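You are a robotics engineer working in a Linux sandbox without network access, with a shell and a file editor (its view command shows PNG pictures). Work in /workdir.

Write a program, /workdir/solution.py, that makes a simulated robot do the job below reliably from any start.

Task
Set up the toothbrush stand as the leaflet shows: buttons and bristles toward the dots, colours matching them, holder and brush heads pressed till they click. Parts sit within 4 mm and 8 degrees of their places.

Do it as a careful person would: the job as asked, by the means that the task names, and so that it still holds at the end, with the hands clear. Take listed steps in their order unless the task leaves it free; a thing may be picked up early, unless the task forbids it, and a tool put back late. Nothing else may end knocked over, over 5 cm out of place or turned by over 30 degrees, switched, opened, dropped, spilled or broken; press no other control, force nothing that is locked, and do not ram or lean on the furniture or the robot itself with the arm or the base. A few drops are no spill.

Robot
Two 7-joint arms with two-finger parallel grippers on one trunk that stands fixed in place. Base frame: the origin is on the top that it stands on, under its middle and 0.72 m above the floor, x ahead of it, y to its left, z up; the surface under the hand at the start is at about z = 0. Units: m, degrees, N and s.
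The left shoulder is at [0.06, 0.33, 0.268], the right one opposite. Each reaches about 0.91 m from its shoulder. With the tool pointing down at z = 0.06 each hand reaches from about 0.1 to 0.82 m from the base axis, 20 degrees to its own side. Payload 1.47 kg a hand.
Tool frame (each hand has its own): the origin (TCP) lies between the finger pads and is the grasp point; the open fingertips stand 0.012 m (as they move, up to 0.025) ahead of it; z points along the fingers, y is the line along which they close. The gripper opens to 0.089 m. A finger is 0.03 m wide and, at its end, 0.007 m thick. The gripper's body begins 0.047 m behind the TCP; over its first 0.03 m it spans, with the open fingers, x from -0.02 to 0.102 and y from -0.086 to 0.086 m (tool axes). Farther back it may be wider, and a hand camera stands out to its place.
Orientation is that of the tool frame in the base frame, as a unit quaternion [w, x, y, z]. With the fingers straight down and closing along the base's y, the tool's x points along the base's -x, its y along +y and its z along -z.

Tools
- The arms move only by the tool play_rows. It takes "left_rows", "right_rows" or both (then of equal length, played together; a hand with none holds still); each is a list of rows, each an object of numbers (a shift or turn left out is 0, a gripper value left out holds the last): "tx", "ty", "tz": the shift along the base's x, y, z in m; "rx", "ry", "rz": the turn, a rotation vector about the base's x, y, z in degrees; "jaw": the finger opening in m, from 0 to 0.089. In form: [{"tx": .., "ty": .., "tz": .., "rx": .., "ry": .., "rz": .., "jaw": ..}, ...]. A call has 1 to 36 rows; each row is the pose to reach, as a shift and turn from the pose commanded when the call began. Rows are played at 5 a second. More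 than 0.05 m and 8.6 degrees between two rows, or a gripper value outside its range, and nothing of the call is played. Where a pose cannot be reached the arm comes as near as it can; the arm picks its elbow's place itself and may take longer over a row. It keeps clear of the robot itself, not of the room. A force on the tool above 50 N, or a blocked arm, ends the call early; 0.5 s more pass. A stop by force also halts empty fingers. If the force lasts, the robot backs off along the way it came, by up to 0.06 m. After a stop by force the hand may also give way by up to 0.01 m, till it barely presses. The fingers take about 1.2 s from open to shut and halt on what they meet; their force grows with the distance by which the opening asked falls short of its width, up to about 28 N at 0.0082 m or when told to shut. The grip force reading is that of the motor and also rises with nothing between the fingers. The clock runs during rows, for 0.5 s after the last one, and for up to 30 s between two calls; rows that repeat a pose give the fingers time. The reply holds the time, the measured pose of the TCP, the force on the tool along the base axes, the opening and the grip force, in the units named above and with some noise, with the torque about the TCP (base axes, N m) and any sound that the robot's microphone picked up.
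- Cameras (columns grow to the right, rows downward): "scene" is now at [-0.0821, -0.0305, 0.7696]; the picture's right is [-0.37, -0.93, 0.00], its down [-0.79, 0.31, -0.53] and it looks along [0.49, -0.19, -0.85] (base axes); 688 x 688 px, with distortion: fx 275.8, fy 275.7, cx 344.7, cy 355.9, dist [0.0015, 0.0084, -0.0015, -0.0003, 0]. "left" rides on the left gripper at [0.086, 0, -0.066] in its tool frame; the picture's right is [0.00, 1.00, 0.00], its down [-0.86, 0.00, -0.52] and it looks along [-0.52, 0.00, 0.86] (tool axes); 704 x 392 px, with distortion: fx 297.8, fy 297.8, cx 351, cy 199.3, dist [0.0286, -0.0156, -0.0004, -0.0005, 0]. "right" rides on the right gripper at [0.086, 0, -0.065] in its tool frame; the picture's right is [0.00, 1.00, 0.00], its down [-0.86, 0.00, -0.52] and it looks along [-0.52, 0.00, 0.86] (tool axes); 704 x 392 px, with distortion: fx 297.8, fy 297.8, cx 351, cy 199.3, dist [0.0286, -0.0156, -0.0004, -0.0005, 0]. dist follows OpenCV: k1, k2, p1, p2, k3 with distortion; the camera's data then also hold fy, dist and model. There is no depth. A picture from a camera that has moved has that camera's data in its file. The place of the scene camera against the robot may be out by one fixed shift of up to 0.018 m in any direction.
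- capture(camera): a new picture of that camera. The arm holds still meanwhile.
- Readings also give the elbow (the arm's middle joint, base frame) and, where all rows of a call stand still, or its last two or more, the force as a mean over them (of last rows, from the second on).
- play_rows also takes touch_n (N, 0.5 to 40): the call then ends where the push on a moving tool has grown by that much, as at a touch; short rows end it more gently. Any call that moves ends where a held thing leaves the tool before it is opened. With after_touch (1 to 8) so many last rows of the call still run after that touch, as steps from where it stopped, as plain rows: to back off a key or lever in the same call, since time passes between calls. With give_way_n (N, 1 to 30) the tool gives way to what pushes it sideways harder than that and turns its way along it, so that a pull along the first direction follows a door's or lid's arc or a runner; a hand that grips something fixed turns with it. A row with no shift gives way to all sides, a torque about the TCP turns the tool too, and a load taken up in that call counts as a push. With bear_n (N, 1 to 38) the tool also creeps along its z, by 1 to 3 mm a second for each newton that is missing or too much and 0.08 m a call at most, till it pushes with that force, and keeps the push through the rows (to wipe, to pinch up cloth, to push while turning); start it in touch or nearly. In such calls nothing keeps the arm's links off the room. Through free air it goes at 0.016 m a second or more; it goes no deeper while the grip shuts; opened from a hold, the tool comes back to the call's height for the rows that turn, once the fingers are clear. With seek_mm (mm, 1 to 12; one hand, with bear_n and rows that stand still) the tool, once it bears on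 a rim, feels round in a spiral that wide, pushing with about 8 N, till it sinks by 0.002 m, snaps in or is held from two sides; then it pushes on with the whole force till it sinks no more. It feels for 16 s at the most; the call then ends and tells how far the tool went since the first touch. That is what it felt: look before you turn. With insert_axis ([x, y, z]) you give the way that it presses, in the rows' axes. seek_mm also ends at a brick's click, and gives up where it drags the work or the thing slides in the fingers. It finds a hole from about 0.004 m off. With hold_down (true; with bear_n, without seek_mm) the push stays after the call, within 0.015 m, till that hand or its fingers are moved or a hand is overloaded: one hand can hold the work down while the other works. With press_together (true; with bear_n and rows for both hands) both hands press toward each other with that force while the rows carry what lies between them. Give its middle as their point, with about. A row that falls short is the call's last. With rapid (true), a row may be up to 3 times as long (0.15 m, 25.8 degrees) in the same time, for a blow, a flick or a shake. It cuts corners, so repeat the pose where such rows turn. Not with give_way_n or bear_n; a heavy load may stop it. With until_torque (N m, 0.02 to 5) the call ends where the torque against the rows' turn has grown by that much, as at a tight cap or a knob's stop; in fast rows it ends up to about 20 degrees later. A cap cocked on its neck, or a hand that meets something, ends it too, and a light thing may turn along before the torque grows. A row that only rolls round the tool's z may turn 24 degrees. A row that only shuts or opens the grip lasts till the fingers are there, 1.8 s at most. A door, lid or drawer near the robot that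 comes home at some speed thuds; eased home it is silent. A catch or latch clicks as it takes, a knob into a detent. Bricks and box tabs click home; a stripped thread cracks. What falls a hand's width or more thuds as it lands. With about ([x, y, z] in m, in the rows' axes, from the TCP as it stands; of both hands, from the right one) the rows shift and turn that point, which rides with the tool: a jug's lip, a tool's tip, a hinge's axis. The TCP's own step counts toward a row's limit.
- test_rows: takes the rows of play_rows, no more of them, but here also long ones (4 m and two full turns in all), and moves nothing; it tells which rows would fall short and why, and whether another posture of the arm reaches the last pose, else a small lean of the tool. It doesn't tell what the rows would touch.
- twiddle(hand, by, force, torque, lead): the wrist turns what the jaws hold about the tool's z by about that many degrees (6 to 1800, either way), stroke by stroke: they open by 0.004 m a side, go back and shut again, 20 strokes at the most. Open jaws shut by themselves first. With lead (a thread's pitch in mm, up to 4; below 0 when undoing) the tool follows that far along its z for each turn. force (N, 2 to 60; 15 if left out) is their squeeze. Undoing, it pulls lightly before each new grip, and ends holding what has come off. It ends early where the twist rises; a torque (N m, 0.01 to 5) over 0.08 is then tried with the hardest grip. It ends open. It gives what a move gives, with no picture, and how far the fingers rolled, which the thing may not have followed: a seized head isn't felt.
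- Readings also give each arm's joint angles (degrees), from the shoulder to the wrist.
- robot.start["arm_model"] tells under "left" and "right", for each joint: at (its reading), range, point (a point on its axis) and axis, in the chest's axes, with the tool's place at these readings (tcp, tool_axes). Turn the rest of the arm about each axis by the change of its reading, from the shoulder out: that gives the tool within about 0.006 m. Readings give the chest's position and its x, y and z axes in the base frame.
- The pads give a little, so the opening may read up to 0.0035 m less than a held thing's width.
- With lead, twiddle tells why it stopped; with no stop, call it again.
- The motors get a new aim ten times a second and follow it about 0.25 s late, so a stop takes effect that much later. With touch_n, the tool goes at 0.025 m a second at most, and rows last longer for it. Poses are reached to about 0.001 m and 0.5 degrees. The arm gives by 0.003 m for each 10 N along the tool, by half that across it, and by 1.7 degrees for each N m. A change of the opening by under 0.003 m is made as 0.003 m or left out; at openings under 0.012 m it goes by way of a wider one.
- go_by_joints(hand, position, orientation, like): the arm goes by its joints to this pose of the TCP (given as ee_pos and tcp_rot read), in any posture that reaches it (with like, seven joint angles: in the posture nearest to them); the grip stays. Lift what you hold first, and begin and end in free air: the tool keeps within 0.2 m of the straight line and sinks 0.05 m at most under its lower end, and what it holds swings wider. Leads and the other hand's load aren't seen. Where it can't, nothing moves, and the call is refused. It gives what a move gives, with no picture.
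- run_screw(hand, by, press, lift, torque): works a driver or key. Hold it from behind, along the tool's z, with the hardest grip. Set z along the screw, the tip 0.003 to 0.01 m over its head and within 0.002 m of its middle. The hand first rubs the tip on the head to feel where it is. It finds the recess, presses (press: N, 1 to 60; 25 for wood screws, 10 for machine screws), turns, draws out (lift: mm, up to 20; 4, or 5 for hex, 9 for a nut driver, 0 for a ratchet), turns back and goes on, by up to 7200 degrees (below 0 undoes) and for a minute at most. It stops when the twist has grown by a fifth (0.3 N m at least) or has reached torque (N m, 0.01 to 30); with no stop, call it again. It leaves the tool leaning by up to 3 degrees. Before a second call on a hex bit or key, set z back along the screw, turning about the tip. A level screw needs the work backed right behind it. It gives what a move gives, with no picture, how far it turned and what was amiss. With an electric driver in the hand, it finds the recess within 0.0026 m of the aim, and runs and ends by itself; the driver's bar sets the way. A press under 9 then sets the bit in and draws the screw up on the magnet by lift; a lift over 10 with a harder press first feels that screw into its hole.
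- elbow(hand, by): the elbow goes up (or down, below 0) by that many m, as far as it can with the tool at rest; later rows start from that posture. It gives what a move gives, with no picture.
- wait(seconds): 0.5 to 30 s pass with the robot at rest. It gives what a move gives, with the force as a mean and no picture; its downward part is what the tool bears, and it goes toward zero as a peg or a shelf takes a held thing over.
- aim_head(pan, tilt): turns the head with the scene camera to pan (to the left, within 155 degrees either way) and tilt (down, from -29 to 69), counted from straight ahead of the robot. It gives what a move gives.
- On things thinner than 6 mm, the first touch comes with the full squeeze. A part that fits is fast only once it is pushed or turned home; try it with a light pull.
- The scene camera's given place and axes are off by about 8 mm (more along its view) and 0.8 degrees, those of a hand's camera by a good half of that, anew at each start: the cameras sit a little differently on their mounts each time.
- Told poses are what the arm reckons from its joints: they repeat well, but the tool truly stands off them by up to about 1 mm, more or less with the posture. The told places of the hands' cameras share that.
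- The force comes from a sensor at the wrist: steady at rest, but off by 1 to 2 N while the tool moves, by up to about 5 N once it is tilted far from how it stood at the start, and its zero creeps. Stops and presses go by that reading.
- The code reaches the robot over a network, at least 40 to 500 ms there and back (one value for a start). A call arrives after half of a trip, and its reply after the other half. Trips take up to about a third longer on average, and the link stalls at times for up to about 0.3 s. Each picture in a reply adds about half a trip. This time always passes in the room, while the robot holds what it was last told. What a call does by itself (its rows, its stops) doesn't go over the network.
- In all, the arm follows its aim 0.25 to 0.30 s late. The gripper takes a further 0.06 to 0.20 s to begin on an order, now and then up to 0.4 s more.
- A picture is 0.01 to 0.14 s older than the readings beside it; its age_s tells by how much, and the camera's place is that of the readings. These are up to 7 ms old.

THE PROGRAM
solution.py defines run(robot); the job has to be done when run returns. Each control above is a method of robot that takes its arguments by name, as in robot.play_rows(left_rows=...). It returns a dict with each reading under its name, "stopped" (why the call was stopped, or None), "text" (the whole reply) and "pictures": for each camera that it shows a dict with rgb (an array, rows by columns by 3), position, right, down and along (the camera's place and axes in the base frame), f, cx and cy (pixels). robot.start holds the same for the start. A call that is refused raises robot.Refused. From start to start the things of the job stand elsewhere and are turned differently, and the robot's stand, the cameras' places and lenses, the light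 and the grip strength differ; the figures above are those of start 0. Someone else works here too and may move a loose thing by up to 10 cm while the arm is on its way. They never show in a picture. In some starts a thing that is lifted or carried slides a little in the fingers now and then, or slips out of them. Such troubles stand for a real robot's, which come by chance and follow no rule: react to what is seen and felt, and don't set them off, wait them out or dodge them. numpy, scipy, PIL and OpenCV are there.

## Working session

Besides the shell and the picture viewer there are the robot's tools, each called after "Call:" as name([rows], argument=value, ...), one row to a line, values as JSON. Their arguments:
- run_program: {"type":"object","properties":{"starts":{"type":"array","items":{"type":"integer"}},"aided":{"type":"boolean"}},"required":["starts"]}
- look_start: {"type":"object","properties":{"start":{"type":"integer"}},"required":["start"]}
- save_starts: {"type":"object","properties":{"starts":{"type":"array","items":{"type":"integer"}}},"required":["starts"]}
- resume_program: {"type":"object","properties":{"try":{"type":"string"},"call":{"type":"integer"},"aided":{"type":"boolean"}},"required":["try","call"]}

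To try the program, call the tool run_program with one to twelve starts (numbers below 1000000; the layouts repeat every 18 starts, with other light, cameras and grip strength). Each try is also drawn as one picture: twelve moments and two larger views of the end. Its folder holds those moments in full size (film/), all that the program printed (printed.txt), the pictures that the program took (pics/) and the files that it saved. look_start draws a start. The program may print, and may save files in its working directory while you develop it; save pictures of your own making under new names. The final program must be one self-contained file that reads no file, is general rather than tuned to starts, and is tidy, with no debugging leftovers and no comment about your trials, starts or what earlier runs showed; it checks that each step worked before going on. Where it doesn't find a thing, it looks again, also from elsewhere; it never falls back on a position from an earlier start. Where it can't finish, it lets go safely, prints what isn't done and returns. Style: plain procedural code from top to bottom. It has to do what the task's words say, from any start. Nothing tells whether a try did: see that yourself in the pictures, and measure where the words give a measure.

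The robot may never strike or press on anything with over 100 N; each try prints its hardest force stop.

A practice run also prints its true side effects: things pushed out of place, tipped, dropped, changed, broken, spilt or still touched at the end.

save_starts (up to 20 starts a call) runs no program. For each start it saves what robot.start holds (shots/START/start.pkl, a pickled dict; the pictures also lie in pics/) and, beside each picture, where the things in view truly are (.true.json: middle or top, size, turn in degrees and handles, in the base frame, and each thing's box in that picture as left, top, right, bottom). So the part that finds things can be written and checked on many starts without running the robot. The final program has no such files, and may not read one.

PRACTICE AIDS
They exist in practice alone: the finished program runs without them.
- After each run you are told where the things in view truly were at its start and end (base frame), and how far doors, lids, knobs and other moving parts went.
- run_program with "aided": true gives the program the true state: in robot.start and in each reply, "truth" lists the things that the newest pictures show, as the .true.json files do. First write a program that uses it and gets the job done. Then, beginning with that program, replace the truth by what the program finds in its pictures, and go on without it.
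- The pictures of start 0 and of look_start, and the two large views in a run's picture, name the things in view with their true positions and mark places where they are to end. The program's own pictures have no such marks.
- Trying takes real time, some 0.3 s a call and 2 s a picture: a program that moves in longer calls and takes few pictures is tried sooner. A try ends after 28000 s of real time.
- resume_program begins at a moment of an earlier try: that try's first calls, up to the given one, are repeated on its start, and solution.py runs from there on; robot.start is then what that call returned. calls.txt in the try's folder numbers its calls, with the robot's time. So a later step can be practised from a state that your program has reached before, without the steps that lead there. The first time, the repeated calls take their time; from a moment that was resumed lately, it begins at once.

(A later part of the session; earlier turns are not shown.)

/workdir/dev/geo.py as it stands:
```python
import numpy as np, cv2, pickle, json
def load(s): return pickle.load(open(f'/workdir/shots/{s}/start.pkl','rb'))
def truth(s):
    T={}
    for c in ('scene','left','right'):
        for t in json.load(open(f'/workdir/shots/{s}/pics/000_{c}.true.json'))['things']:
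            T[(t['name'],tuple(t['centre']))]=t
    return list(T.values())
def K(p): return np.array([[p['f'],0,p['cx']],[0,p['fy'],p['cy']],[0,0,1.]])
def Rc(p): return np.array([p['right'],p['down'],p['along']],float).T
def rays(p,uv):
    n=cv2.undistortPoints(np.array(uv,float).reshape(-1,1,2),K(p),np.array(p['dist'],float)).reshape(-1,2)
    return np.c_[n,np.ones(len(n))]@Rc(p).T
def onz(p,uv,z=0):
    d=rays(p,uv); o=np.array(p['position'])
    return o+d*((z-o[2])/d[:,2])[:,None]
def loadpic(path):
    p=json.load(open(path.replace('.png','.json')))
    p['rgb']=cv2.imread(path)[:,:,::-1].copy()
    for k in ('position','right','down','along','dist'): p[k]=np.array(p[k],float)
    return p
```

```bash
cd /workdir; for d in runs/007* runs/008* runs/009* runs/010*; do head -1 $d/printed.txt; tail -2 $d/printed.txt; done; cat runs/007*/printed.txt
```

```text
1798308375.008317
tz -0.003 [ 0.1 -0.1  0. ] [-17.9, -26.4, 19.5, 140.6, 9.4, 65.1, 130.8] 30.2 36.4
1798308411.3787997
1798308371.2088044
tz -0.003 [-0.4  0.2  0.1] [-37.2, -31.6, 35.8, 140.3, 19.5, 67.4, 121.8] 40.7 47.2
1798308418.386094
1798308370.9456139
tz -0.003 [ 0.3  0.1 -0.3] [-37.7, -31.6, 36.2, 140.3, 19.8, 67.3, 121.2] 37.5 43.0
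1798308413.9404788
1798308370.9726706
tz -0.003 [ 0.6  0.2 -0.2] [-27.0, -28.4, 27.5, 140.7, 13.7, 65.5, 126.9] 30.9 36.5
1798308407.4953709
1798308375.008317
tx 0.0003 [0.1 0.3 0.1] [-17.6, -27.4, 19.5, 137.7, 9.5, 68.9, 131.5] 2.6 2.6
tx 0.0003 [-0.3  0.3  0.2] [-17.6, -27.4, 19.5, 137.7, 9.5, 68.9, 131.5] 3.4 3.3
tx 0.0003 [-0.2 -0.9  0.1] [-17.6, -27.3, 19.6, 137.6, 9.5, 68.8, 131.7] 4.2 4.1
tx 0.0003 [ 0.5 -0.3  0. ] [-17.7, -27.1, 19.6, 137.5, 9.4, 68.8, 131.6] 5.0 5.0
tx 0.0003 [ 0.1 -0.4  0. ] [-17.7, -27.1, 19.6, 137.5, 9.5, 68.8, 131.6] 5.7 5.8
tx 0.0003 [-0.2 -0.4  0. ] [-17.7, -27.1, 19.6, 137.5, 9.4, 68.8, 131.6] 6.5 7.5
tx 0.0003 [-0.5 -0.4  0. ] [-17.7, -27.1, 19.6, 137.5, 9.5, 68.8, 131.6] 7.3 8.4
tx 0.0003 [ 0.2  0.2 -0.2] [-17.7, -26.9, 19.6, 137.3, 9.4, 68.7, 131.6] 8.2 9.6
tx 0.0003 [-0.2  0.1 -0.1] [-17.7, -26.9, 19.6, 137.4, 9.4, 68.7, 131.6] 9.0 10.4
tx 0.0003 [-0.5  0.1 -0.2] [-17.7, -26.9, 19.6, 137.4, 9.4, 68.7, 131.6] 9.8 11.3
tx -0.0003 [-0.2  0.1 -0.1] [-17.7, -26.9, 19.6, 137.4, 9.4, 68.7, 131.6] 10.6 12.0
tx -0.0003 [ 0.1  0.1 -0.1] [-17.7, -26.9, 19.6, 137.4, 9.4, 68.7, 131.6] 11.4 12.9
tx -0.0003 [ 0.4  0.1 -0.2] [-17.7, -26.9, 19.6, 137.4, 9.4, 68.7, 131.6] 12.1 14.5
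tx -0.0003 [-0.2 -0.5 -0.1] [-17.7, -27.1, 19.6, 137.5, 9.5, 68.8, 131.6] 12.9 15.3
tx -0.0003 [ 0.2 -0.4 -0.1] [-17.7, -27.1, 19.6, 137.5, 9.5, 68.8, 131.6] 13.7 16.1
tx -0.0003 [ 0.5 -0.4 -0.1] [-17.7, -27.1, 19.6, 137.5, 9.5, 68.8, 131.6] 14.5 16.9
tx -0.0003 [ 0.8 -0.4 -0.1] [-17.7, -27.1, 19.6, 137.5, 9.5, 68.8, 131.6] 15.3 17.5
tx -0.0003 [-0.3  0.2 -0.1] [-17.6, -27.4, 19.5, 137.7, 9.5, 68.8, 131.5] 16.1 18.4
tz -0.0004 [-0.2  0.2  0.3] [-17.6, -27.4, 19.5, 137.7, 9.5, 68.8, 131.5] 16.9 19.0
tz -0.0004 [-0.2  0.2  0.7] [-17.6, -27.4, 19.5, 137.7, 9.5, 68.8, 131.5] 17.6 21.0
tz -0.0004 [-0.4  0.1 -0.1] [-17.6, -27.3, 19.5, 137.9, 9.5, 68.6, 131.5] 18.4 21.9
tz -0.0004 [-0.3  0.1  0.5] [-17.6, -27.4, 19.5, 137.9, 9.5, 68.6, 131.5] 19.2 22.7
tz -0.0004 [-0.2  0.1 -0.3] [-17.6, -27.3, 19.6, 138.0, 9.5, 68.5, 131.5] 20.0 23.6
tz -0.0004 [-0.2  0.2  0.2] [-17.6, -27.3, 19.5, 138.0, 9.5, 68.5, 131.5] 20.8 24.3
tz -0.0004 [-0.2  0.2  0.6] [-17.6, -27.3, 19.5, 138.0, 9.5, 68.5, 131.5] 21.6 25.0
tz -0.0004 [-0.2  0.  -0.3] [-17.6, -27.3, 19.6, 138.2, 9.5, 68.3, 131.5] 22.3 25.9
ty 0.0015 [ 0.2  0.1 -0.2] [-17.7, -27.2, 19.5, 138.1, 9.5, 68.2, 131.4] 23.1 27.5
ty 0.0015 [-0.  -0.5 -0.1] [-17.8, -27.3, 19.3, 138.2, 9.4, 68.2, 131.2] 23.9 28.2
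ty 0.0015 [ 0.1 -0.7 -0.2] [-17.9, -27.1, 19.2, 138.1, 9.3, 68.2, 131.1] 24.7 29.1
ty 0.0015 [ 0.2  0.6 -0.3] [-18.0, -27.1, 19.0, 138.2, 9.2, 68.2, 130.8] 25.5 29.8
tz -0.003 [0.3 0.3 0.5] [-18.0, -27.0, 19.1, 138.4, 9.2, 67.8, 130.8] 26.3 30.6
tz -0.003 [ 0.2 -0.1  0.2] [-17.9, -27.0, 19.2, 139.0, 9.3, 67.2, 130.8] 27.1 31.7
tz -0.003 [ 0.1  0.2 -0.4] [-17.9, -26.8, 19.3, 139.4, 9.3, 66.6, 130.8] 27.9 32.4
tz -0.003 [-0.   0.2  0.5] [-17.9, -26.7, 19.3, 139.7, 9.4, 66.2, 130.8] 28.6 34.4
tz -0.003 [-0.2  0.2 -0.2] [-17.9, -26.6, 19.4, 140.2, 9.4, 65.7, 130.8] 29.4 35.5
tz -0.003 [ 0.1 -0.1  0. ] [-17.9, -26.4, 19.5, 140.6, 9.4, 65.1, 130.8] 30.2 36.4
1798308411.3787997
1798308371.2088044
tx 0.0003 [-0.2  0.  -0.2] [-37.0, -32.7, 35.3, 137.5, 19.3, 71.1, 122.4] 3.2 3.2
tx 0.0003 [ 0.4  0.6 -0.3] [-37.1, -32.5, 35.3, 137.3, 19.3, 71.1, 122.4] 4.3 4.0
tx 0.0003 [ 0.1  0.6 -0.2] [-37.1, -32.5, 35.3, 137.3, 19.3, 71.1, 122.4] 5.3 5.1
tx 0.0003 [-0.2  0.6 -0.2] [-37.1, -32.5, 35.3, 137.3, 19.3, 71.1, 122.4] 6.4 7.0
tx 0.0003 [-0.5  0.6 -0.2] [-37.1, -32.5, 35.3, 137.3, 19.3, 71.1, 122.4] 7.5 8.0
tx 0.0003 [ 0.5 -0.2 -0.1] [-37.2, -32.2, 35.5, 137.1, 19.2, 71.0, 122.6] 8.5 9.2
tx 0.0003 [ 0.2 -0.2 -0.1] [-37.2, -32.2, 35.5, 137.1, 19.2, 71.0, 122.6] 9.6 10.1
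tx 0.0003 [-0.1 -0.2 -0.1] [-37.2, -32.2, 35.5, 137.1, 19.2, 71.0, 122.6] 10.7 11.1
tx 0.0003 [-0.4 -0.2 -0.1] [-37.2, -32.2, 35.5, 137.1, 19.2, 71.0, 122.6] 11.8 12.7
tx 0.0003 [ 0.3  0.4 -0.2] [-37.3, -32.0, 35.6, 137.0, 19.1, 70.9, 122.6] 12.8 13.6
tx -0.0003 [ 0.6  0.4 -0.2] [-37.3, -32.0, 35.6, 137.0, 19.1, 70.9, 122.6] 13.9 14.7
tx -0.0003 [-0.   0.1 -0.1] [-37.2, -32.2, 35.5, 137.2, 19.2, 70.9, 122.6] 15.0 15.8
tx -0.0003 [ 0.4  0.1 -0.1] [-37.2, -32.2, 35.5, 137.1, 19.2, 70.9, 122.6] 16.0 16.8
tx -0.0003 [ 0.7  0.1 -0.2] [-37.2, -32.2, 35.5, 137.1, 19.2, 70.9, 122.6] 17.1 18.9
tx -0.0003 [ 1.   0.1 -0.1] [-37.2, -32.2, 35.5, 137.1, 19.2, 70.9, 122.6] 18.2 20.2
tx -0.0003 [-0.4  0.5 -0.2] [-37.1, -32.5, 35.3, 137.4, 19.3, 71.0, 122.4] 19.2 21.1
tx -0.0003 [-0.   0.4 -0.2] [-37.1, -32.5, 35.3, 137.4, 19.3, 71.0, 122.4] 20.3 21.9
tx -0.0003 [ 0.2  0.4 -0.2] [-37.1, -32.5, 35.3, 137.4, 19.3, 71.0, 122.4] 21.4 23.0
tz -0.0004 [0.2 0.4 0.2] [-37.1, -32.5, 35.3, 137.4, 19.3, 71.0, 122.4] 22.5 24.9
tz -0.0004 [0.2 0.4 0.6] [-37.1, -32.5, 35.3, 137.4, 19.3, 71.0, 122.4] 23.5 26.2
tz -0.0004 [0.3 0.3 0. ] [-37.1, -32.4, 35.4, 137.5, 19.3, 70.9, 122.4] 24.6 27.4
tz -0.0004 [0.3 0.3 0.5] [-37.1, -32.4, 35.4, 137.5, 19.3, 70.9, 122.4] 25.7 28.5
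tz -0.0004 [0.3 0.3 0.9] [-37.1, -32.4, 35.4, 137.5, 19.3, 70.9, 122.4] 26.7 29.7
tz -0.0004 [ 0.5  0.5 -0.1] [-37.1, -32.4, 35.5, 137.7, 19.3, 70.7, 122.4] 27.8 31.9
tz -0.0004 [0.5 0.5 0.4] [-37.1, -32.4, 35.4, 137.7, 19.3, 70.7, 122.4] 28.9 33.0
tz -0.0004 [ 0.4  0.3 -0.3] [-37.1, -32.3, 35.5, 137.8, 19.3, 70.5, 122.4] 29.9 34.1
ty 0.0015 [-0.  -0.1 -0.4] [-37.1, -32.4, 35.3, 137.9, 19.3, 70.5, 122.3] 31.0 35.2
ty 0.0015 [-0.1  0.6  0.3] [-37.2, -32.4, 35.1, 137.8, 19.2, 70.6, 122.1] 32.1 36.4
ty 0.0015 [0.4 0.1 0.4] [-37.3, -32.3, 35.0, 137.8, 19.1, 70.5, 121.9] 33.2 38.4
ty 0.0015 [-0.2 -0.4  0.2] [-37.3, -32.4, 34.9, 137.9, 19.1, 70.5, 121.8] 34.2 39.6
tz -0.003 [-0.   0.5  0. ] [-37.3, -32.2, 35.0, 138.3, 19.1, 69.9, 121.7] 35.3 40.6
tz -0.003 [-0.   0.5 -0.2] [-37.3, -32.1, 35.2, 138.7, 19.2, 69.4, 121.7] 36.4 41.9
tz -0.003 [ 0.3  0.6 -0.2] [-37.3, -31.9, 35.4, 139.1, 19.2, 68.8, 121.7] 37.5 42.9
tz -0.003 [-0.   0.4  0.8] [-37.3, -31.8, 35.5, 139.4, 19.3, 68.5, 121.7] 38.5 45.2
tz -0.003 [-0.1  0.6  0.3] [-37.2, -31.7, 35.6, 139.9, 19.4, 67.9, 121.7] 39.6 46.2
tz -0.003 [-0.4  0.2  0.1] [-37.2, -31.6, 35.8, 140.3, 19.5, 67.4, 121.8] 40.7 47.2
1798308418.386094
1798308370.9456139
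tx 0.0003 [-0.3  0.4  0. ] [-37.5, -33.0, 35.5, 137.5, 19.7, 71.3, 121.8] 2.9 3.2
tx 0.0003 [0.2 0.6 0.2] [-37.6, -32.7, 35.6, 137.4, 19.6, 71.2, 121.8] 3.8 4.2
tx 0.0003 [ 0.3 -0.6  0.1] [-37.6, -32.7, 35.7, 137.3, 19.6, 71.2, 122.0] 5.0 5.4
tx 0.0003 [-0.1 -0.5  0.1] [-37.6, -32.7, 35.7, 137.3, 19.6, 71.2, 122.0] 6.0 6.2
tx 0.0003 [ 0.8  0.3 -0.1] [-37.7, -32.4, 35.8, 137.2, 19.6, 71.1, 122.0] 7.0 8.0
tx 0.0003 [0.5 0.3 0. ] [-37.7, -32.5, 35.8, 137.2, 19.6, 71.1, 122.0] 8.0 9.0
tx 0.0003 [0.2 0.3 0. ] [-37.7, -32.5, 35.8, 137.2, 19.6, 71.1, 122.0] 9.0 9.8
tx 0.0003 [-0.1  0.3  0. ] [-37.7, -32.5, 35.8, 137.2, 19.6, 71.1, 122.0] 9.9 10.9
tx 0.0003 [ 0.4  0.8 -0.1] [-37.8, -32.2, 35.8, 137.0, 19.5, 71.0, 122.0] 10.9 11.8
tx 0.0003 [0.1 0.7 0. ] [-37.8, -32.3, 35.8, 137.0, 19.5, 71.0, 122.0] 11.9 12.9
tx -0.0003 [0.4 0.7 0. ] [-37.8, -32.2, 35.8, 137.0, 19.5, 71.0, 122.0] 12.9 14.6
tx -0.0003 [0.7 0.7 0. ] [-37.8, -32.2, 35.8, 137.0, 19.5, 71.0, 122.0] 13.9 15.7
tx -0.0003 [-0.   0.1  0.1] [-37.7, -32.5, 35.8, 137.2, 19.6, 71.1, 122.0] 14.9 16.8
tx -0.0003 [0.3 0.2 0. ] [-37.7, -32.5, 35.8, 137.2, 19.6, 71.1, 122.0] 15.8 17.9
tx -0.0003 [0.6 0.2 0. ] [-37.7, -32.5, 35.8, 137.2, 19.6, 71.1, 122.0] 16.8 18.9
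tx -0.0003 [-0.1 -0.4  0. ] [-37.6, -32.7, 35.7, 137.3, 19.6, 71.1, 122.0] 17.8 20.1
tx -0.0003 [ 0.2 -0.3 -0.1] [-37.6, -32.7, 35.7, 137.3, 19.6, 71.2, 122.0] 18.8 21.9
tx -0.0003 [ 0.5 -0.3 -0.1] [-37.6, -32.7, 35.7, 137.3, 19.6, 71.2, 122.0] 19.8 22.8
tz -0.0004 [ 0.5 -0.3  0.3] [-37.6, -32.7, 35.7, 137.3, 19.6, 71.2, 122.0] 20.8 23.6
tz -0.0004 [ 0.1  0.6 -0.2] [-37.6, -32.7, 35.6, 137.6, 19.7, 71.0, 121.8] 21.8 24.7
tz -0.0004 [0.2 0.5 0.3] [-37.6, -32.7, 35.6, 137.5, 19.7, 71.0, 121.9] 22.8 26.0
tz -0.0004 [0.2 0.5 0.7] [-37.6, -32.7, 35.6, 137.5, 19.7, 71.0, 121.9] 23.7 27.0
tz -0.0004 [ 0.2  0.6 -0.4] [-37.6, -32.7, 35.7, 137.7, 19.7, 70.8, 121.9] 24.7 28.6
tz -0.0004 [0.3 0.6 0.1] [-37.6, -32.7, 35.7, 137.7, 19.7, 70.8, 121.9] 25.7 29.5
tz -0.0004 [ 0.3  0.5 -0.5] [-37.5, -32.6, 35.8, 137.8, 19.7, 70.6, 121.9] 26.7 30.4
tz -0.0004 [0.3 0.4 0. ] [-37.5, -32.6, 35.8, 137.8, 19.7, 70.6, 121.9] 27.7 31.2
ty 0.0015 [ 0.6  0.5 -0.1] [-37.7, -32.5, 35.7, 137.8, 19.6, 70.6, 121.7] 28.7 32.3
ty 0.0015 [ 0.2 -0.3  0. ] [-37.7, -32.6, 35.5, 137.9, 19.6, 70.6, 121.6] 29.6 33.3
ty 0.0015 [ 0.6 -0.3  0. ] [-37.8, -32.4, 35.4, 137.8, 19.5, 70.5, 121.5] 30.6 35.0
ty 0.0015 [-0.3  0.2  0. ] [-37.8, -32.6, 35.2, 138.0, 19.4, 70.6, 121.2] 31.6 36.0
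tz -0.003 [ 0.7  0.5 -0.4] [-37.9, -32.2, 35.4, 138.3, 19.4, 70.0, 121.2] 32.6 37.0
tz -0.003 [ 0.6  0.3 -0.2] [-37.8, -32.1, 35.6, 138.7, 19.5, 69.4, 121.2] 33.5 38.1
tz -0.003 [-0.  -0.1 -0.2] [-37.7, -32.1, 35.7, 139.2, 19.6, 68.9, 121.2] 34.5 39.0
tz -0.003 [ 0.7  0.2 -0.4] [-37.8, -31.9, 35.9, 139.5, 19.6, 68.4, 121.2] 35.5 40.1
tz -0.003 [ 0.4  0.5 -0.5] [-37.8, -31.7, 36.0, 139.9, 19.7, 67.8, 121.2] 36.5 41.9
tz -0.003 [ 0.3  0.1 -0.3] [-37.7, -31.6, 36.2, 140.3, 19.8, 67.3, 121.2] 37.5 43.0
1798308413.9404788
1798308370.9726706
tx 0.0003 [ 0.1 -0.2 -0.7] [-26.7, -29.6, 27.2, 137.9, 13.8, 69.3, 127.5] 2.6 2.9
tx 0.0003 [-0.2 -0.2 -0.6] [-26.7, -29.6, 27.2, 137.9, 13.8, 69.3, 127.5] 3.4 3.8
tx 0.0003 [ 0.4  0.  -0.3] [-26.8, -29.3, 27.3, 137.7, 13.7, 69.2, 127.5] 4.2 4.6
tx 0.0003 [ 0.1  0.  -0.4] [-26.8, -29.4, 27.3, 137.7, 13.7, 69.2, 127.5] 5.1 5.3
tx 0.0003 [-0.2  0.  -0.3] [-26.8, -29.4, 27.3, 137.7, 13.7, 69.2, 127.5] 5.9 7.2
tx 0.0003 [-0.5  0.  -0.3] [-26.8, -29.4, 27.3, 137.7, 13.7, 69.2, 127.5] 6.7 7.9
tx 0.0003 [ 0.6 -0.5 -0.5] [-26.8, -29.1, 27.4, 137.5, 13.6, 69.1, 127.7] 7.5 8.7
tx 0.0003 [ 0.2 -0.5 -0.5] [-26.8, -29.1, 27.4, 137.5, 13.7, 69.1, 127.7] 8.3 9.8
tx 0.0003 [-0.1 -0.5 -0.5] [-26.8, -29.1, 27.4, 137.5, 13.7, 69.1, 127.7] 9.1 10.6
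tx 0.0003 [ 0.5 -0.2 -0.6] [-26.9, -28.9, 27.5, 137.4, 13.6, 69.1, 127.7] 9.9 11.2
tx -0.0003 [ 0.8 -0.2 -0.5] [-26.9, -28.9, 27.5, 137.4, 13.6, 69.1, 127.7] 10.7 12.0
tx -0.0003 [ 0.1 -0.7 -0.6] [-26.8, -29.1, 27.4, 137.6, 13.7, 69.1, 127.7] 11.5 13.5
tx -0.0003 [ 0.4 -0.6 -0.7] [-26.8, -29.1, 27.4, 137.5, 13.7, 69.1, 127.7] 12.3 14.5
tx -0.0003 [ 0.7 -0.6 -0.7] [-26.8, -29.1, 27.4, 137.5, 13.7, 69.1, 127.7] 13.2 15.5
tx -0.0003 [-0.2  0.1 -0.8] [-26.8, -29.4, 27.3, 137.8, 13.7, 69.2, 127.5] 14.0 16.4
tx -0.0003 [ 0.2  0.1 -0.8] [-26.8, -29.3, 27.3, 137.8, 13.7, 69.2, 127.5] 14.8 17.3
tx -0.0003 [ 0.5  0.1 -0.8] [-26.8, -29.4, 27.3, 137.8, 13.7, 69.2, 127.5] 15.6 18.2
tx -0.0003 [ 0.8  0.1 -0.8] [-26.8, -29.4, 27.3, 137.8, 13.7, 69.2, 127.5] 16.4 18.9
tz -0.0004 [ 0.8  0.1 -0.4] [-26.8, -29.4, 27.3, 137.8, 13.7, 69.2, 127.5] 17.2 20.4
tz -0.0004 [0.8 0.1 0. ] [-26.8, -29.4, 27.3, 137.8, 13.7, 69.2, 127.5] 18.0 21.1
tz -0.0004 [-0.2 -0.4 -0.5] [-26.7, -29.5, 27.3, 138.1, 13.8, 69.1, 127.5] 18.8 21.8
tz -0.0004 [-0.1 -0.3  0.1] [-26.7, -29.5, 27.3, 138.0, 13.8, 69.1, 127.5] 19.6 22.4
tz -0.0004 [-0.1 -0.3  0.5] [-26.7, -29.5, 27.3, 138.0, 13.8, 69.1, 127.5] 20.4 23.1
tz -0.0004 [-0.3 -0.3 -0.4] [-26.7, -29.5, 27.3, 138.2, 13.8, 68.9, 127.5] 21.2 24.1
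tz -0.0004 [-0.3 -0.3  0.1] [-26.7, -29.5, 27.3, 138.2, 13.8, 68.9, 127.5] 22.0 25.1
tz -0.0004 [-0.3 -0.3  0.5] [-26.7, -29.5, 27.3, 138.2, 13.8, 68.9, 127.5] 22.9 26.6
ty 0.0015 [ 0.5 -0.2 -0.7] [-26.8, -29.3, 27.3, 138.2, 13.7, 68.7, 127.4] 23.6 27.3
ty 0.0015 [-0.  -0.3 -0.6] [-26.8, -29.4, 27.1, 138.4, 13.7, 68.7, 127.2] 24.5 28.1
ty 0.0015 [0.6 0.  0.7] [-27.0, -29.3, 26.9, 138.2, 13.5, 68.8, 127.0] 25.3 29.2
ty 0.0015 [ 0.2 -0.4  0.1] [-27.0, -29.3, 26.8, 138.2, 13.5, 68.8, 126.9] 26.1 30.2
tz -0.003 [ 0.4 -0.6  0.1] [-27.0, -29.1, 27.0, 138.6, 13.5, 68.2, 126.9] 26.9 31.1
tz -0.003 [ 0.4 -0.8 -0.3] [-27.0, -29.0, 27.1, 139.1, 13.6, 67.7, 126.9] 27.7 32.1
tz -0.003 [ 0.1  0.4 -0.4] [-27.0, -28.9, 27.1, 139.6, 13.6, 67.1, 126.8] 28.5 33.9
tz -0.003 [ 0.5  0.1 -0.4] [-27.0, -28.7, 27.2, 139.9, 13.7, 66.5, 126.8] 29.3 34.7
tz -0.003 [ 0.5  0.1 -0.1] [-27.0, -28.6, 27.3, 140.2, 13.7, 66.1, 126.8] 30.1 35.6
tz -0.003 [ 0.6  0.2 -0.2] [-27.0, -28.4, 27.5, 140.7, 13.7, 65.5, 126.9] 30.9 36.5
1798308407.4953709head: cannot open 'runs/008*/printed.txt' for reading: No such file or directory
tail: cannot open 'runs/008*/printed.txt' for reading: No such file or directory
head: cannot open 'runs/009*/printed.txt' for reading: No such file or directory
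tail: cannot open 'runs/009*/printed.txt' for reading: No such file or directory
head: cannot open 'runs/010*/printed.txt' for reading: No such file or directory
tail: cannot open 'runs/010*/printed.txt' for reading: No such file or directory
```

```bash
cd /workdir
python3 -c "
import sys;sys.path.insert(0,'dev')
from geo import *
for s in range(18):
    T=truth(s)
    b=[t for t in T if t['name']=='toothbrush base'][0]
    sg=np.sign(b['centre'][1]); sh=np.array([0.06,0.33*sg]); o=np.array([0.06,-0.33*sg])
    out=[]
    for t in T:
        c=np.array(t['centre'][:2]); r=np.linalg.norm(c-sh)
        if r>0.68 or r<0.22 or np.linalg.norm(c)<0.16: out.append(f\"{t['name'].split()[-1]}({c[0]:.2f},{c[1]:.2f}) r{r:.2f}/{np.linalg.norm(c-o):.2f}\")
    print(s,'; '.join(out))
"
```

```text
0 base(0.26,-0.26) r0.22/0.63; ring(0.07,-0.15) r0.18/0.48; ring(0.17,-0.15) r0.21/0.50
1 handle(0.11,0.02) r0.32/0.35
2 handle(0.10,0.01) r0.32/0.34
3 handle(0.16,-0.21) r0.16/0.55; handle(0.12,-0.03) r0.31/0.36; handle(0.14,0.04) r0.38/0.30; tube(0.03,-0.13) r0.20/0.46; timer(-0.09,-0.13) r0.25/0.48
4 handle(0.10,-0.02) r0.35/0.31; timer(0.14,0.23) r0.12/0.57
5 cover(0.09,-0.25) r0.09/0.58; ring(0.09,0.05) r0.38/0.28; cover(0.08,-0.11) r0.22/0.44; ring(0.22,-0.29) r0.16/0.64; tumbler(0.79,-0.42) r0.74/1.05
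6 ring(0.78,0.39) r0.72/1.02; handle(0.14,-0.06) r0.39/0.29; tube(0.18,0.27) r0.14/0.61; timer(0.27,0.36) r0.22/0.72
7 handle(0.17,0.17) r0.20/0.51; ring(0.21,0.31) r0.15/0.65; ring(0.77,0.48) r0.73/1.08; tube(0.10,0.23) r0.11/0.56
8 ring(0.15,-0.24) r0.13/0.58; cover(-0.03,-0.25) r0.12/0.58; cover(0.06,-0.09) r0.24/0.42; ring(-0.04,-0.16) r0.20/0.50; cover(0.19,-0.18) r0.19/0.53
9 handle(0.07,0.04) r0.30/0.37; tumbler(0.16,0.14) r0.21/0.48; timer(0.20,0.27) r0.15/0.62
10 handle(0.10,0.03) r0.30/0.36; cover(0.21,0.26) r0.17/0.61
11 ring(0.75,0.36) r0.69/0.98; tube(0.15,-0.03) r0.37/0.31; timer(0.17,0.26) r0.13/0.60
12 base(0.26,-0.37) r0.21/0.73; cover(0.12,-0.27) r0.09/0.60
13 ring(0.21,-0.26) r0.17/0.61; ring(0.07,-0.15) r0.18/0.48; cover(0.03,0.11) r0.44/0.22; ring(0.12,-0.02) r0.32/0.35; cover(0.13,-0.20) r0.15/0.53; tumbler(0.27,-0.36) r0.22/0.73
14 ring(0.11,-0.10) r0.23/0.43; ring(0.17,-0.14) r0.22/0.49; cover(0.27,-0.32) r0.21/0.68; cover(0.02,-0.09) r0.24/0.43
15 ring(0.12,0.07) r0.40/0.27; cover(0.21,-0.26) r0.16/0.61; ring(0.14,-0.23) r0.12/0.57; ring(0.12,-0.01) r0.33/0.34; cover(0.08,-0.07) r0.26/0.40; ring(-0.01,-0.16) r0.18/0.49
16 handle(0.14,0.07) r0.28/0.41; ring(0.74,0.37) r0.68/0.98; timer(0.16,0.26) r0.12/0.60
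17 handle(0.08,0.11) r0.22/0.44; timer(0.11,-0.11) r0.44/0.23
```

```bash
cd /workdir; cat > dev/mot.py <<'E'
import numpy as np, cv2, json, os, pickle, time
from scipy.spatial.transform import Rotation
np.set_printoptions(precision=4,suppress=True,linewidth=200)
HANDS=('left','right'); SIDE={'left':1,'right':-1}
SHOULDER={h:np.array([0.06,0.33*SIDE[h],0.268]) for h in HANDS}
CAM=np.array([0.086,0,-0.066]); AL=np.array([-0.5176,0,0.8556])
class W: pass
w=W()
LOG=open('log.txt','w')
def log(*a): print(*a,file=LOG,flush=True)
def rot(axis,deg): return Rotation.from_euler(axis,deg,degrees=True).as_matrix()
def tool(yaw,tilt=0): return rot('z',yaw)@rot('y',-tilt)@np.diag([-1.,1,-1])
def reading(h):
    q=w.r[h+'_tcp_rot']
    return np.array(w.r[h+'_ee_pos']),Rotation.from_quat([*q[1:],q[0]]).as_matrix()
def bearing(h,p): return np.degrees(np.arctan2(p[1]-SHOULDER[h][1],p[0]-SHOULDER[h][0]))
def yaw_tilt(R):
    yaw=np.degrees(np.arctan2(-R[0,1],R[1,1])); z=rot('z',-yaw)@R[:,2]
    return yaw,np.degrees(np.arctan2(z[0],-z[2]))
def row(h,p,R):
    p0,R0=w.cmd[h]
    return dict(zip(('tx','ty','tz','rx','ry','rz'),map(float,np.r_[p-p0,Rotation.from_matrix(R@R0.T).as_rotvec(degrees=True)])))
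def line(a,b,step=0.045):
    d=b[0]-a[0]; rv=Rotation.from_matrix(b[1]@a[1].T).as_rotvec()
    n=int(max(1,np.ceil(np.linalg.norm(d)/step),np.ceil(np.degrees(np.linalg.norm(rv))/8.3)))
    return [(a[0]+d*k/n,Rotation.from_rotvec(rv*k/n).as_matrix()@a[1]) for k in range(1,n+1)]
def play(h,poses,jaw=None,**kw):
    for k in range(0,len(poses),20):
        part=poses[k:k+20]; rows=[row(h,*q) for q in part]
        if jaw is not None:
            for r in rows: r['jaw']=float(jaw)
        w.r=w.robot.play_rows(**{h+'_rows':rows},**kw)
        w.cmd[h]=part[-1]
        p,R=reading(h)
        off=np.linalg.norm(p-part[-1][0]); ang=np.degrees(Rotation.from_matrix(R@part[-1][1].T).magnitude())
        extra=[k for k in w.r if not k.startswith(('left_','right_','chest','head pan','left joints','right joints')) and k not in('stopped','text','time_s','pictures','truth')]
        log(f"t{w.r['time_s']} {h} {p} yt{np.round(yaw_tilt(R))} off {off*1000:.1f} {ang:.1f} F{w.r[h+'_ft_force']} jaw {w.r[h+'_opening']} {w.r[h+'_finger_force']} q{np.round(w.r[h+'_joint angles']).astype(int)}",w.r['stopped'] or '',[(k,w.r[k]) for k in extra] or '')
        if w.r['stopped'] or off>0.004 or ang>2 or 'bear_n' in kw:
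            w.cmd[h]=(p,R); return False
    return True
def swing(h,a,b,phi0=None):
    c=SHOULDER[h]
    def cyl(q):
        yaw,tilt=yaw_tilt(q[1]); th=bearing(h,q[0])
        return np.array([np.hypot(*(q[0]-c)[:2]),th,q[0][2],(yaw-th)%360,tilt])
    u,v=cyl(a),cyl(b)
    if phi0 is not None: u[3]+=360*round((phi0-u[3])/360)
    for n in range(1,200):
        out=[]
        for k in range(1,n+1):
            r,th,z,phi,tilt=u+(v-u)*k/n
            out.append((np.array([c[0]+r*np.cos(np.radians(th)),c[1]+r*np.sin(np.radians(th)),z]),tool(phi+th,tilt)))
        if all(len(line(x,y))==1 for x,y in zip([a]+out,out)): return out
def route(h,p,R,z=0.33):
    a=w.cmd[h]; p=np.array(p,float)
    up=(np.r_[a[0][:2],max(z,a[0][2])],a[1]); over=(np.r_[p[:2],max(z,p[2])],R)
    out=(line(a,up) if up[0][2]>a[0][2]+1e-4 else [])+swing(h,up,over,180+SIDE[h]*w.r[h+'_joint angles'][6])
    return out+(line(over,(p,R)) if over[0][2]>p[2]+1e-4 else [])
def travel(h,p,R,z=0.33,jaw=None): return play(h,route(h,p,R,z),jaw)
def move(h,p,R=None,jaw=None,step=0.045,**kw): return play(h,line(w.cmd[h],(np.array(p,float),w.cmd[h][1] if R is None else R),step),jaw,**kw)
def shot(h,tag=''):
    r=w.robot.capture(camera=h); pic=r['pictures'][h]
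    w.shots.append(dict(cam=h,tag=tag,r={k:v for k,v in w.r.items() if k not in('pictures','text','truth')},truth=r.get('truth'),pic={k:v for k,v in pic.items() if k!='rgb'}))
    pickle.dump(w.shots,open('shots.pkl','wb'))
    return pic
def viewpose(t,yaw,tilt,dist,off=0):
    R=tool(yaw,tilt)
    return np.array(t)-dist*(R@rot('y',off)@AL)-R@CAM,R
def begin(robot):
    w.robot=robot; w.r=robot.start; w.shots=[]; w.cmd={h:reading(h) for h in HANDS}
def polar(h,r,th,z,phi,tilt=0):
    s=SIDE[h]; c=SHOULDER[h]
    return np.array([c[0]+r*np.cos(np.radians(th)),c[1]+s*r*np.sin(np.radians(th)),z]),tool(s*(th+phi),tilt)
E
cat dev/mot.py > solution.py; cat >> solution.py <<'E'
def run(robot):
    begin(robot)
    T=robot.start['truth']; T=T['things'] if isinstance(T,dict) else T
    b=[t for t in T if t['name']=='toothbrush base'][0]
    h='left' if b['centre'][1]>0 else 'right'; o='right' if h=='left' else 'left'
    travel(o,*polar(o,0.24,-10,0.42,-40 if (180+SIDE[o]*w.r[o+'_joint angles'][6]-180)*SIDE[o]>0 else 40),z=0.42)
    shot(o,'park')
    for r,th,phi,tilt in [(0.40,25,-25,-15),(0.50,0,-25,-15),(0.40,-35,-25,-15),(0.38,-65,-60,-15),(0.38,-60,-150,-15),(0.45,-25,-180,-15),(0.55,5,-180,-10),(0.45,30,-200,-10)]:
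        travel(h,*polar(h,r,th,0.34,phi,tilt),z=0.34); shot(h,'survey')
    c=np.array(b['centre']); c[2]=0.026
    th=bearing(h,c)
    for phi,tilt,d in [(200,-15,0.30),(270,0,0.3),(330,-15,0.3),(150,0,0.3),(90,-20,0.3),(30,0,0.3)]:
        p,R=viewpose(c,th+phi,tilt,d,10)
        travel(h,p,R,z=0.3); shot(h,'base')
    for j in (0.05,0.02):
        play(h,[w.cmd[h]],jaw=j); shot(h,'jaw')
    travel(h,*polar(h,0.26,50,0.42,40),z=0.42,jaw=0.089)
    for r,th,phi,tilt in [(0.36,-60,-25,0),(0.45,-70,-30,-10),(0.42,-65,-100,-10)]:
        travel(o,*polar(o,r,th,0.36,phi,tilt),z=0.36); shot(o,'far')
    shot('scene','scene')
E
```

```text
(no output)
```

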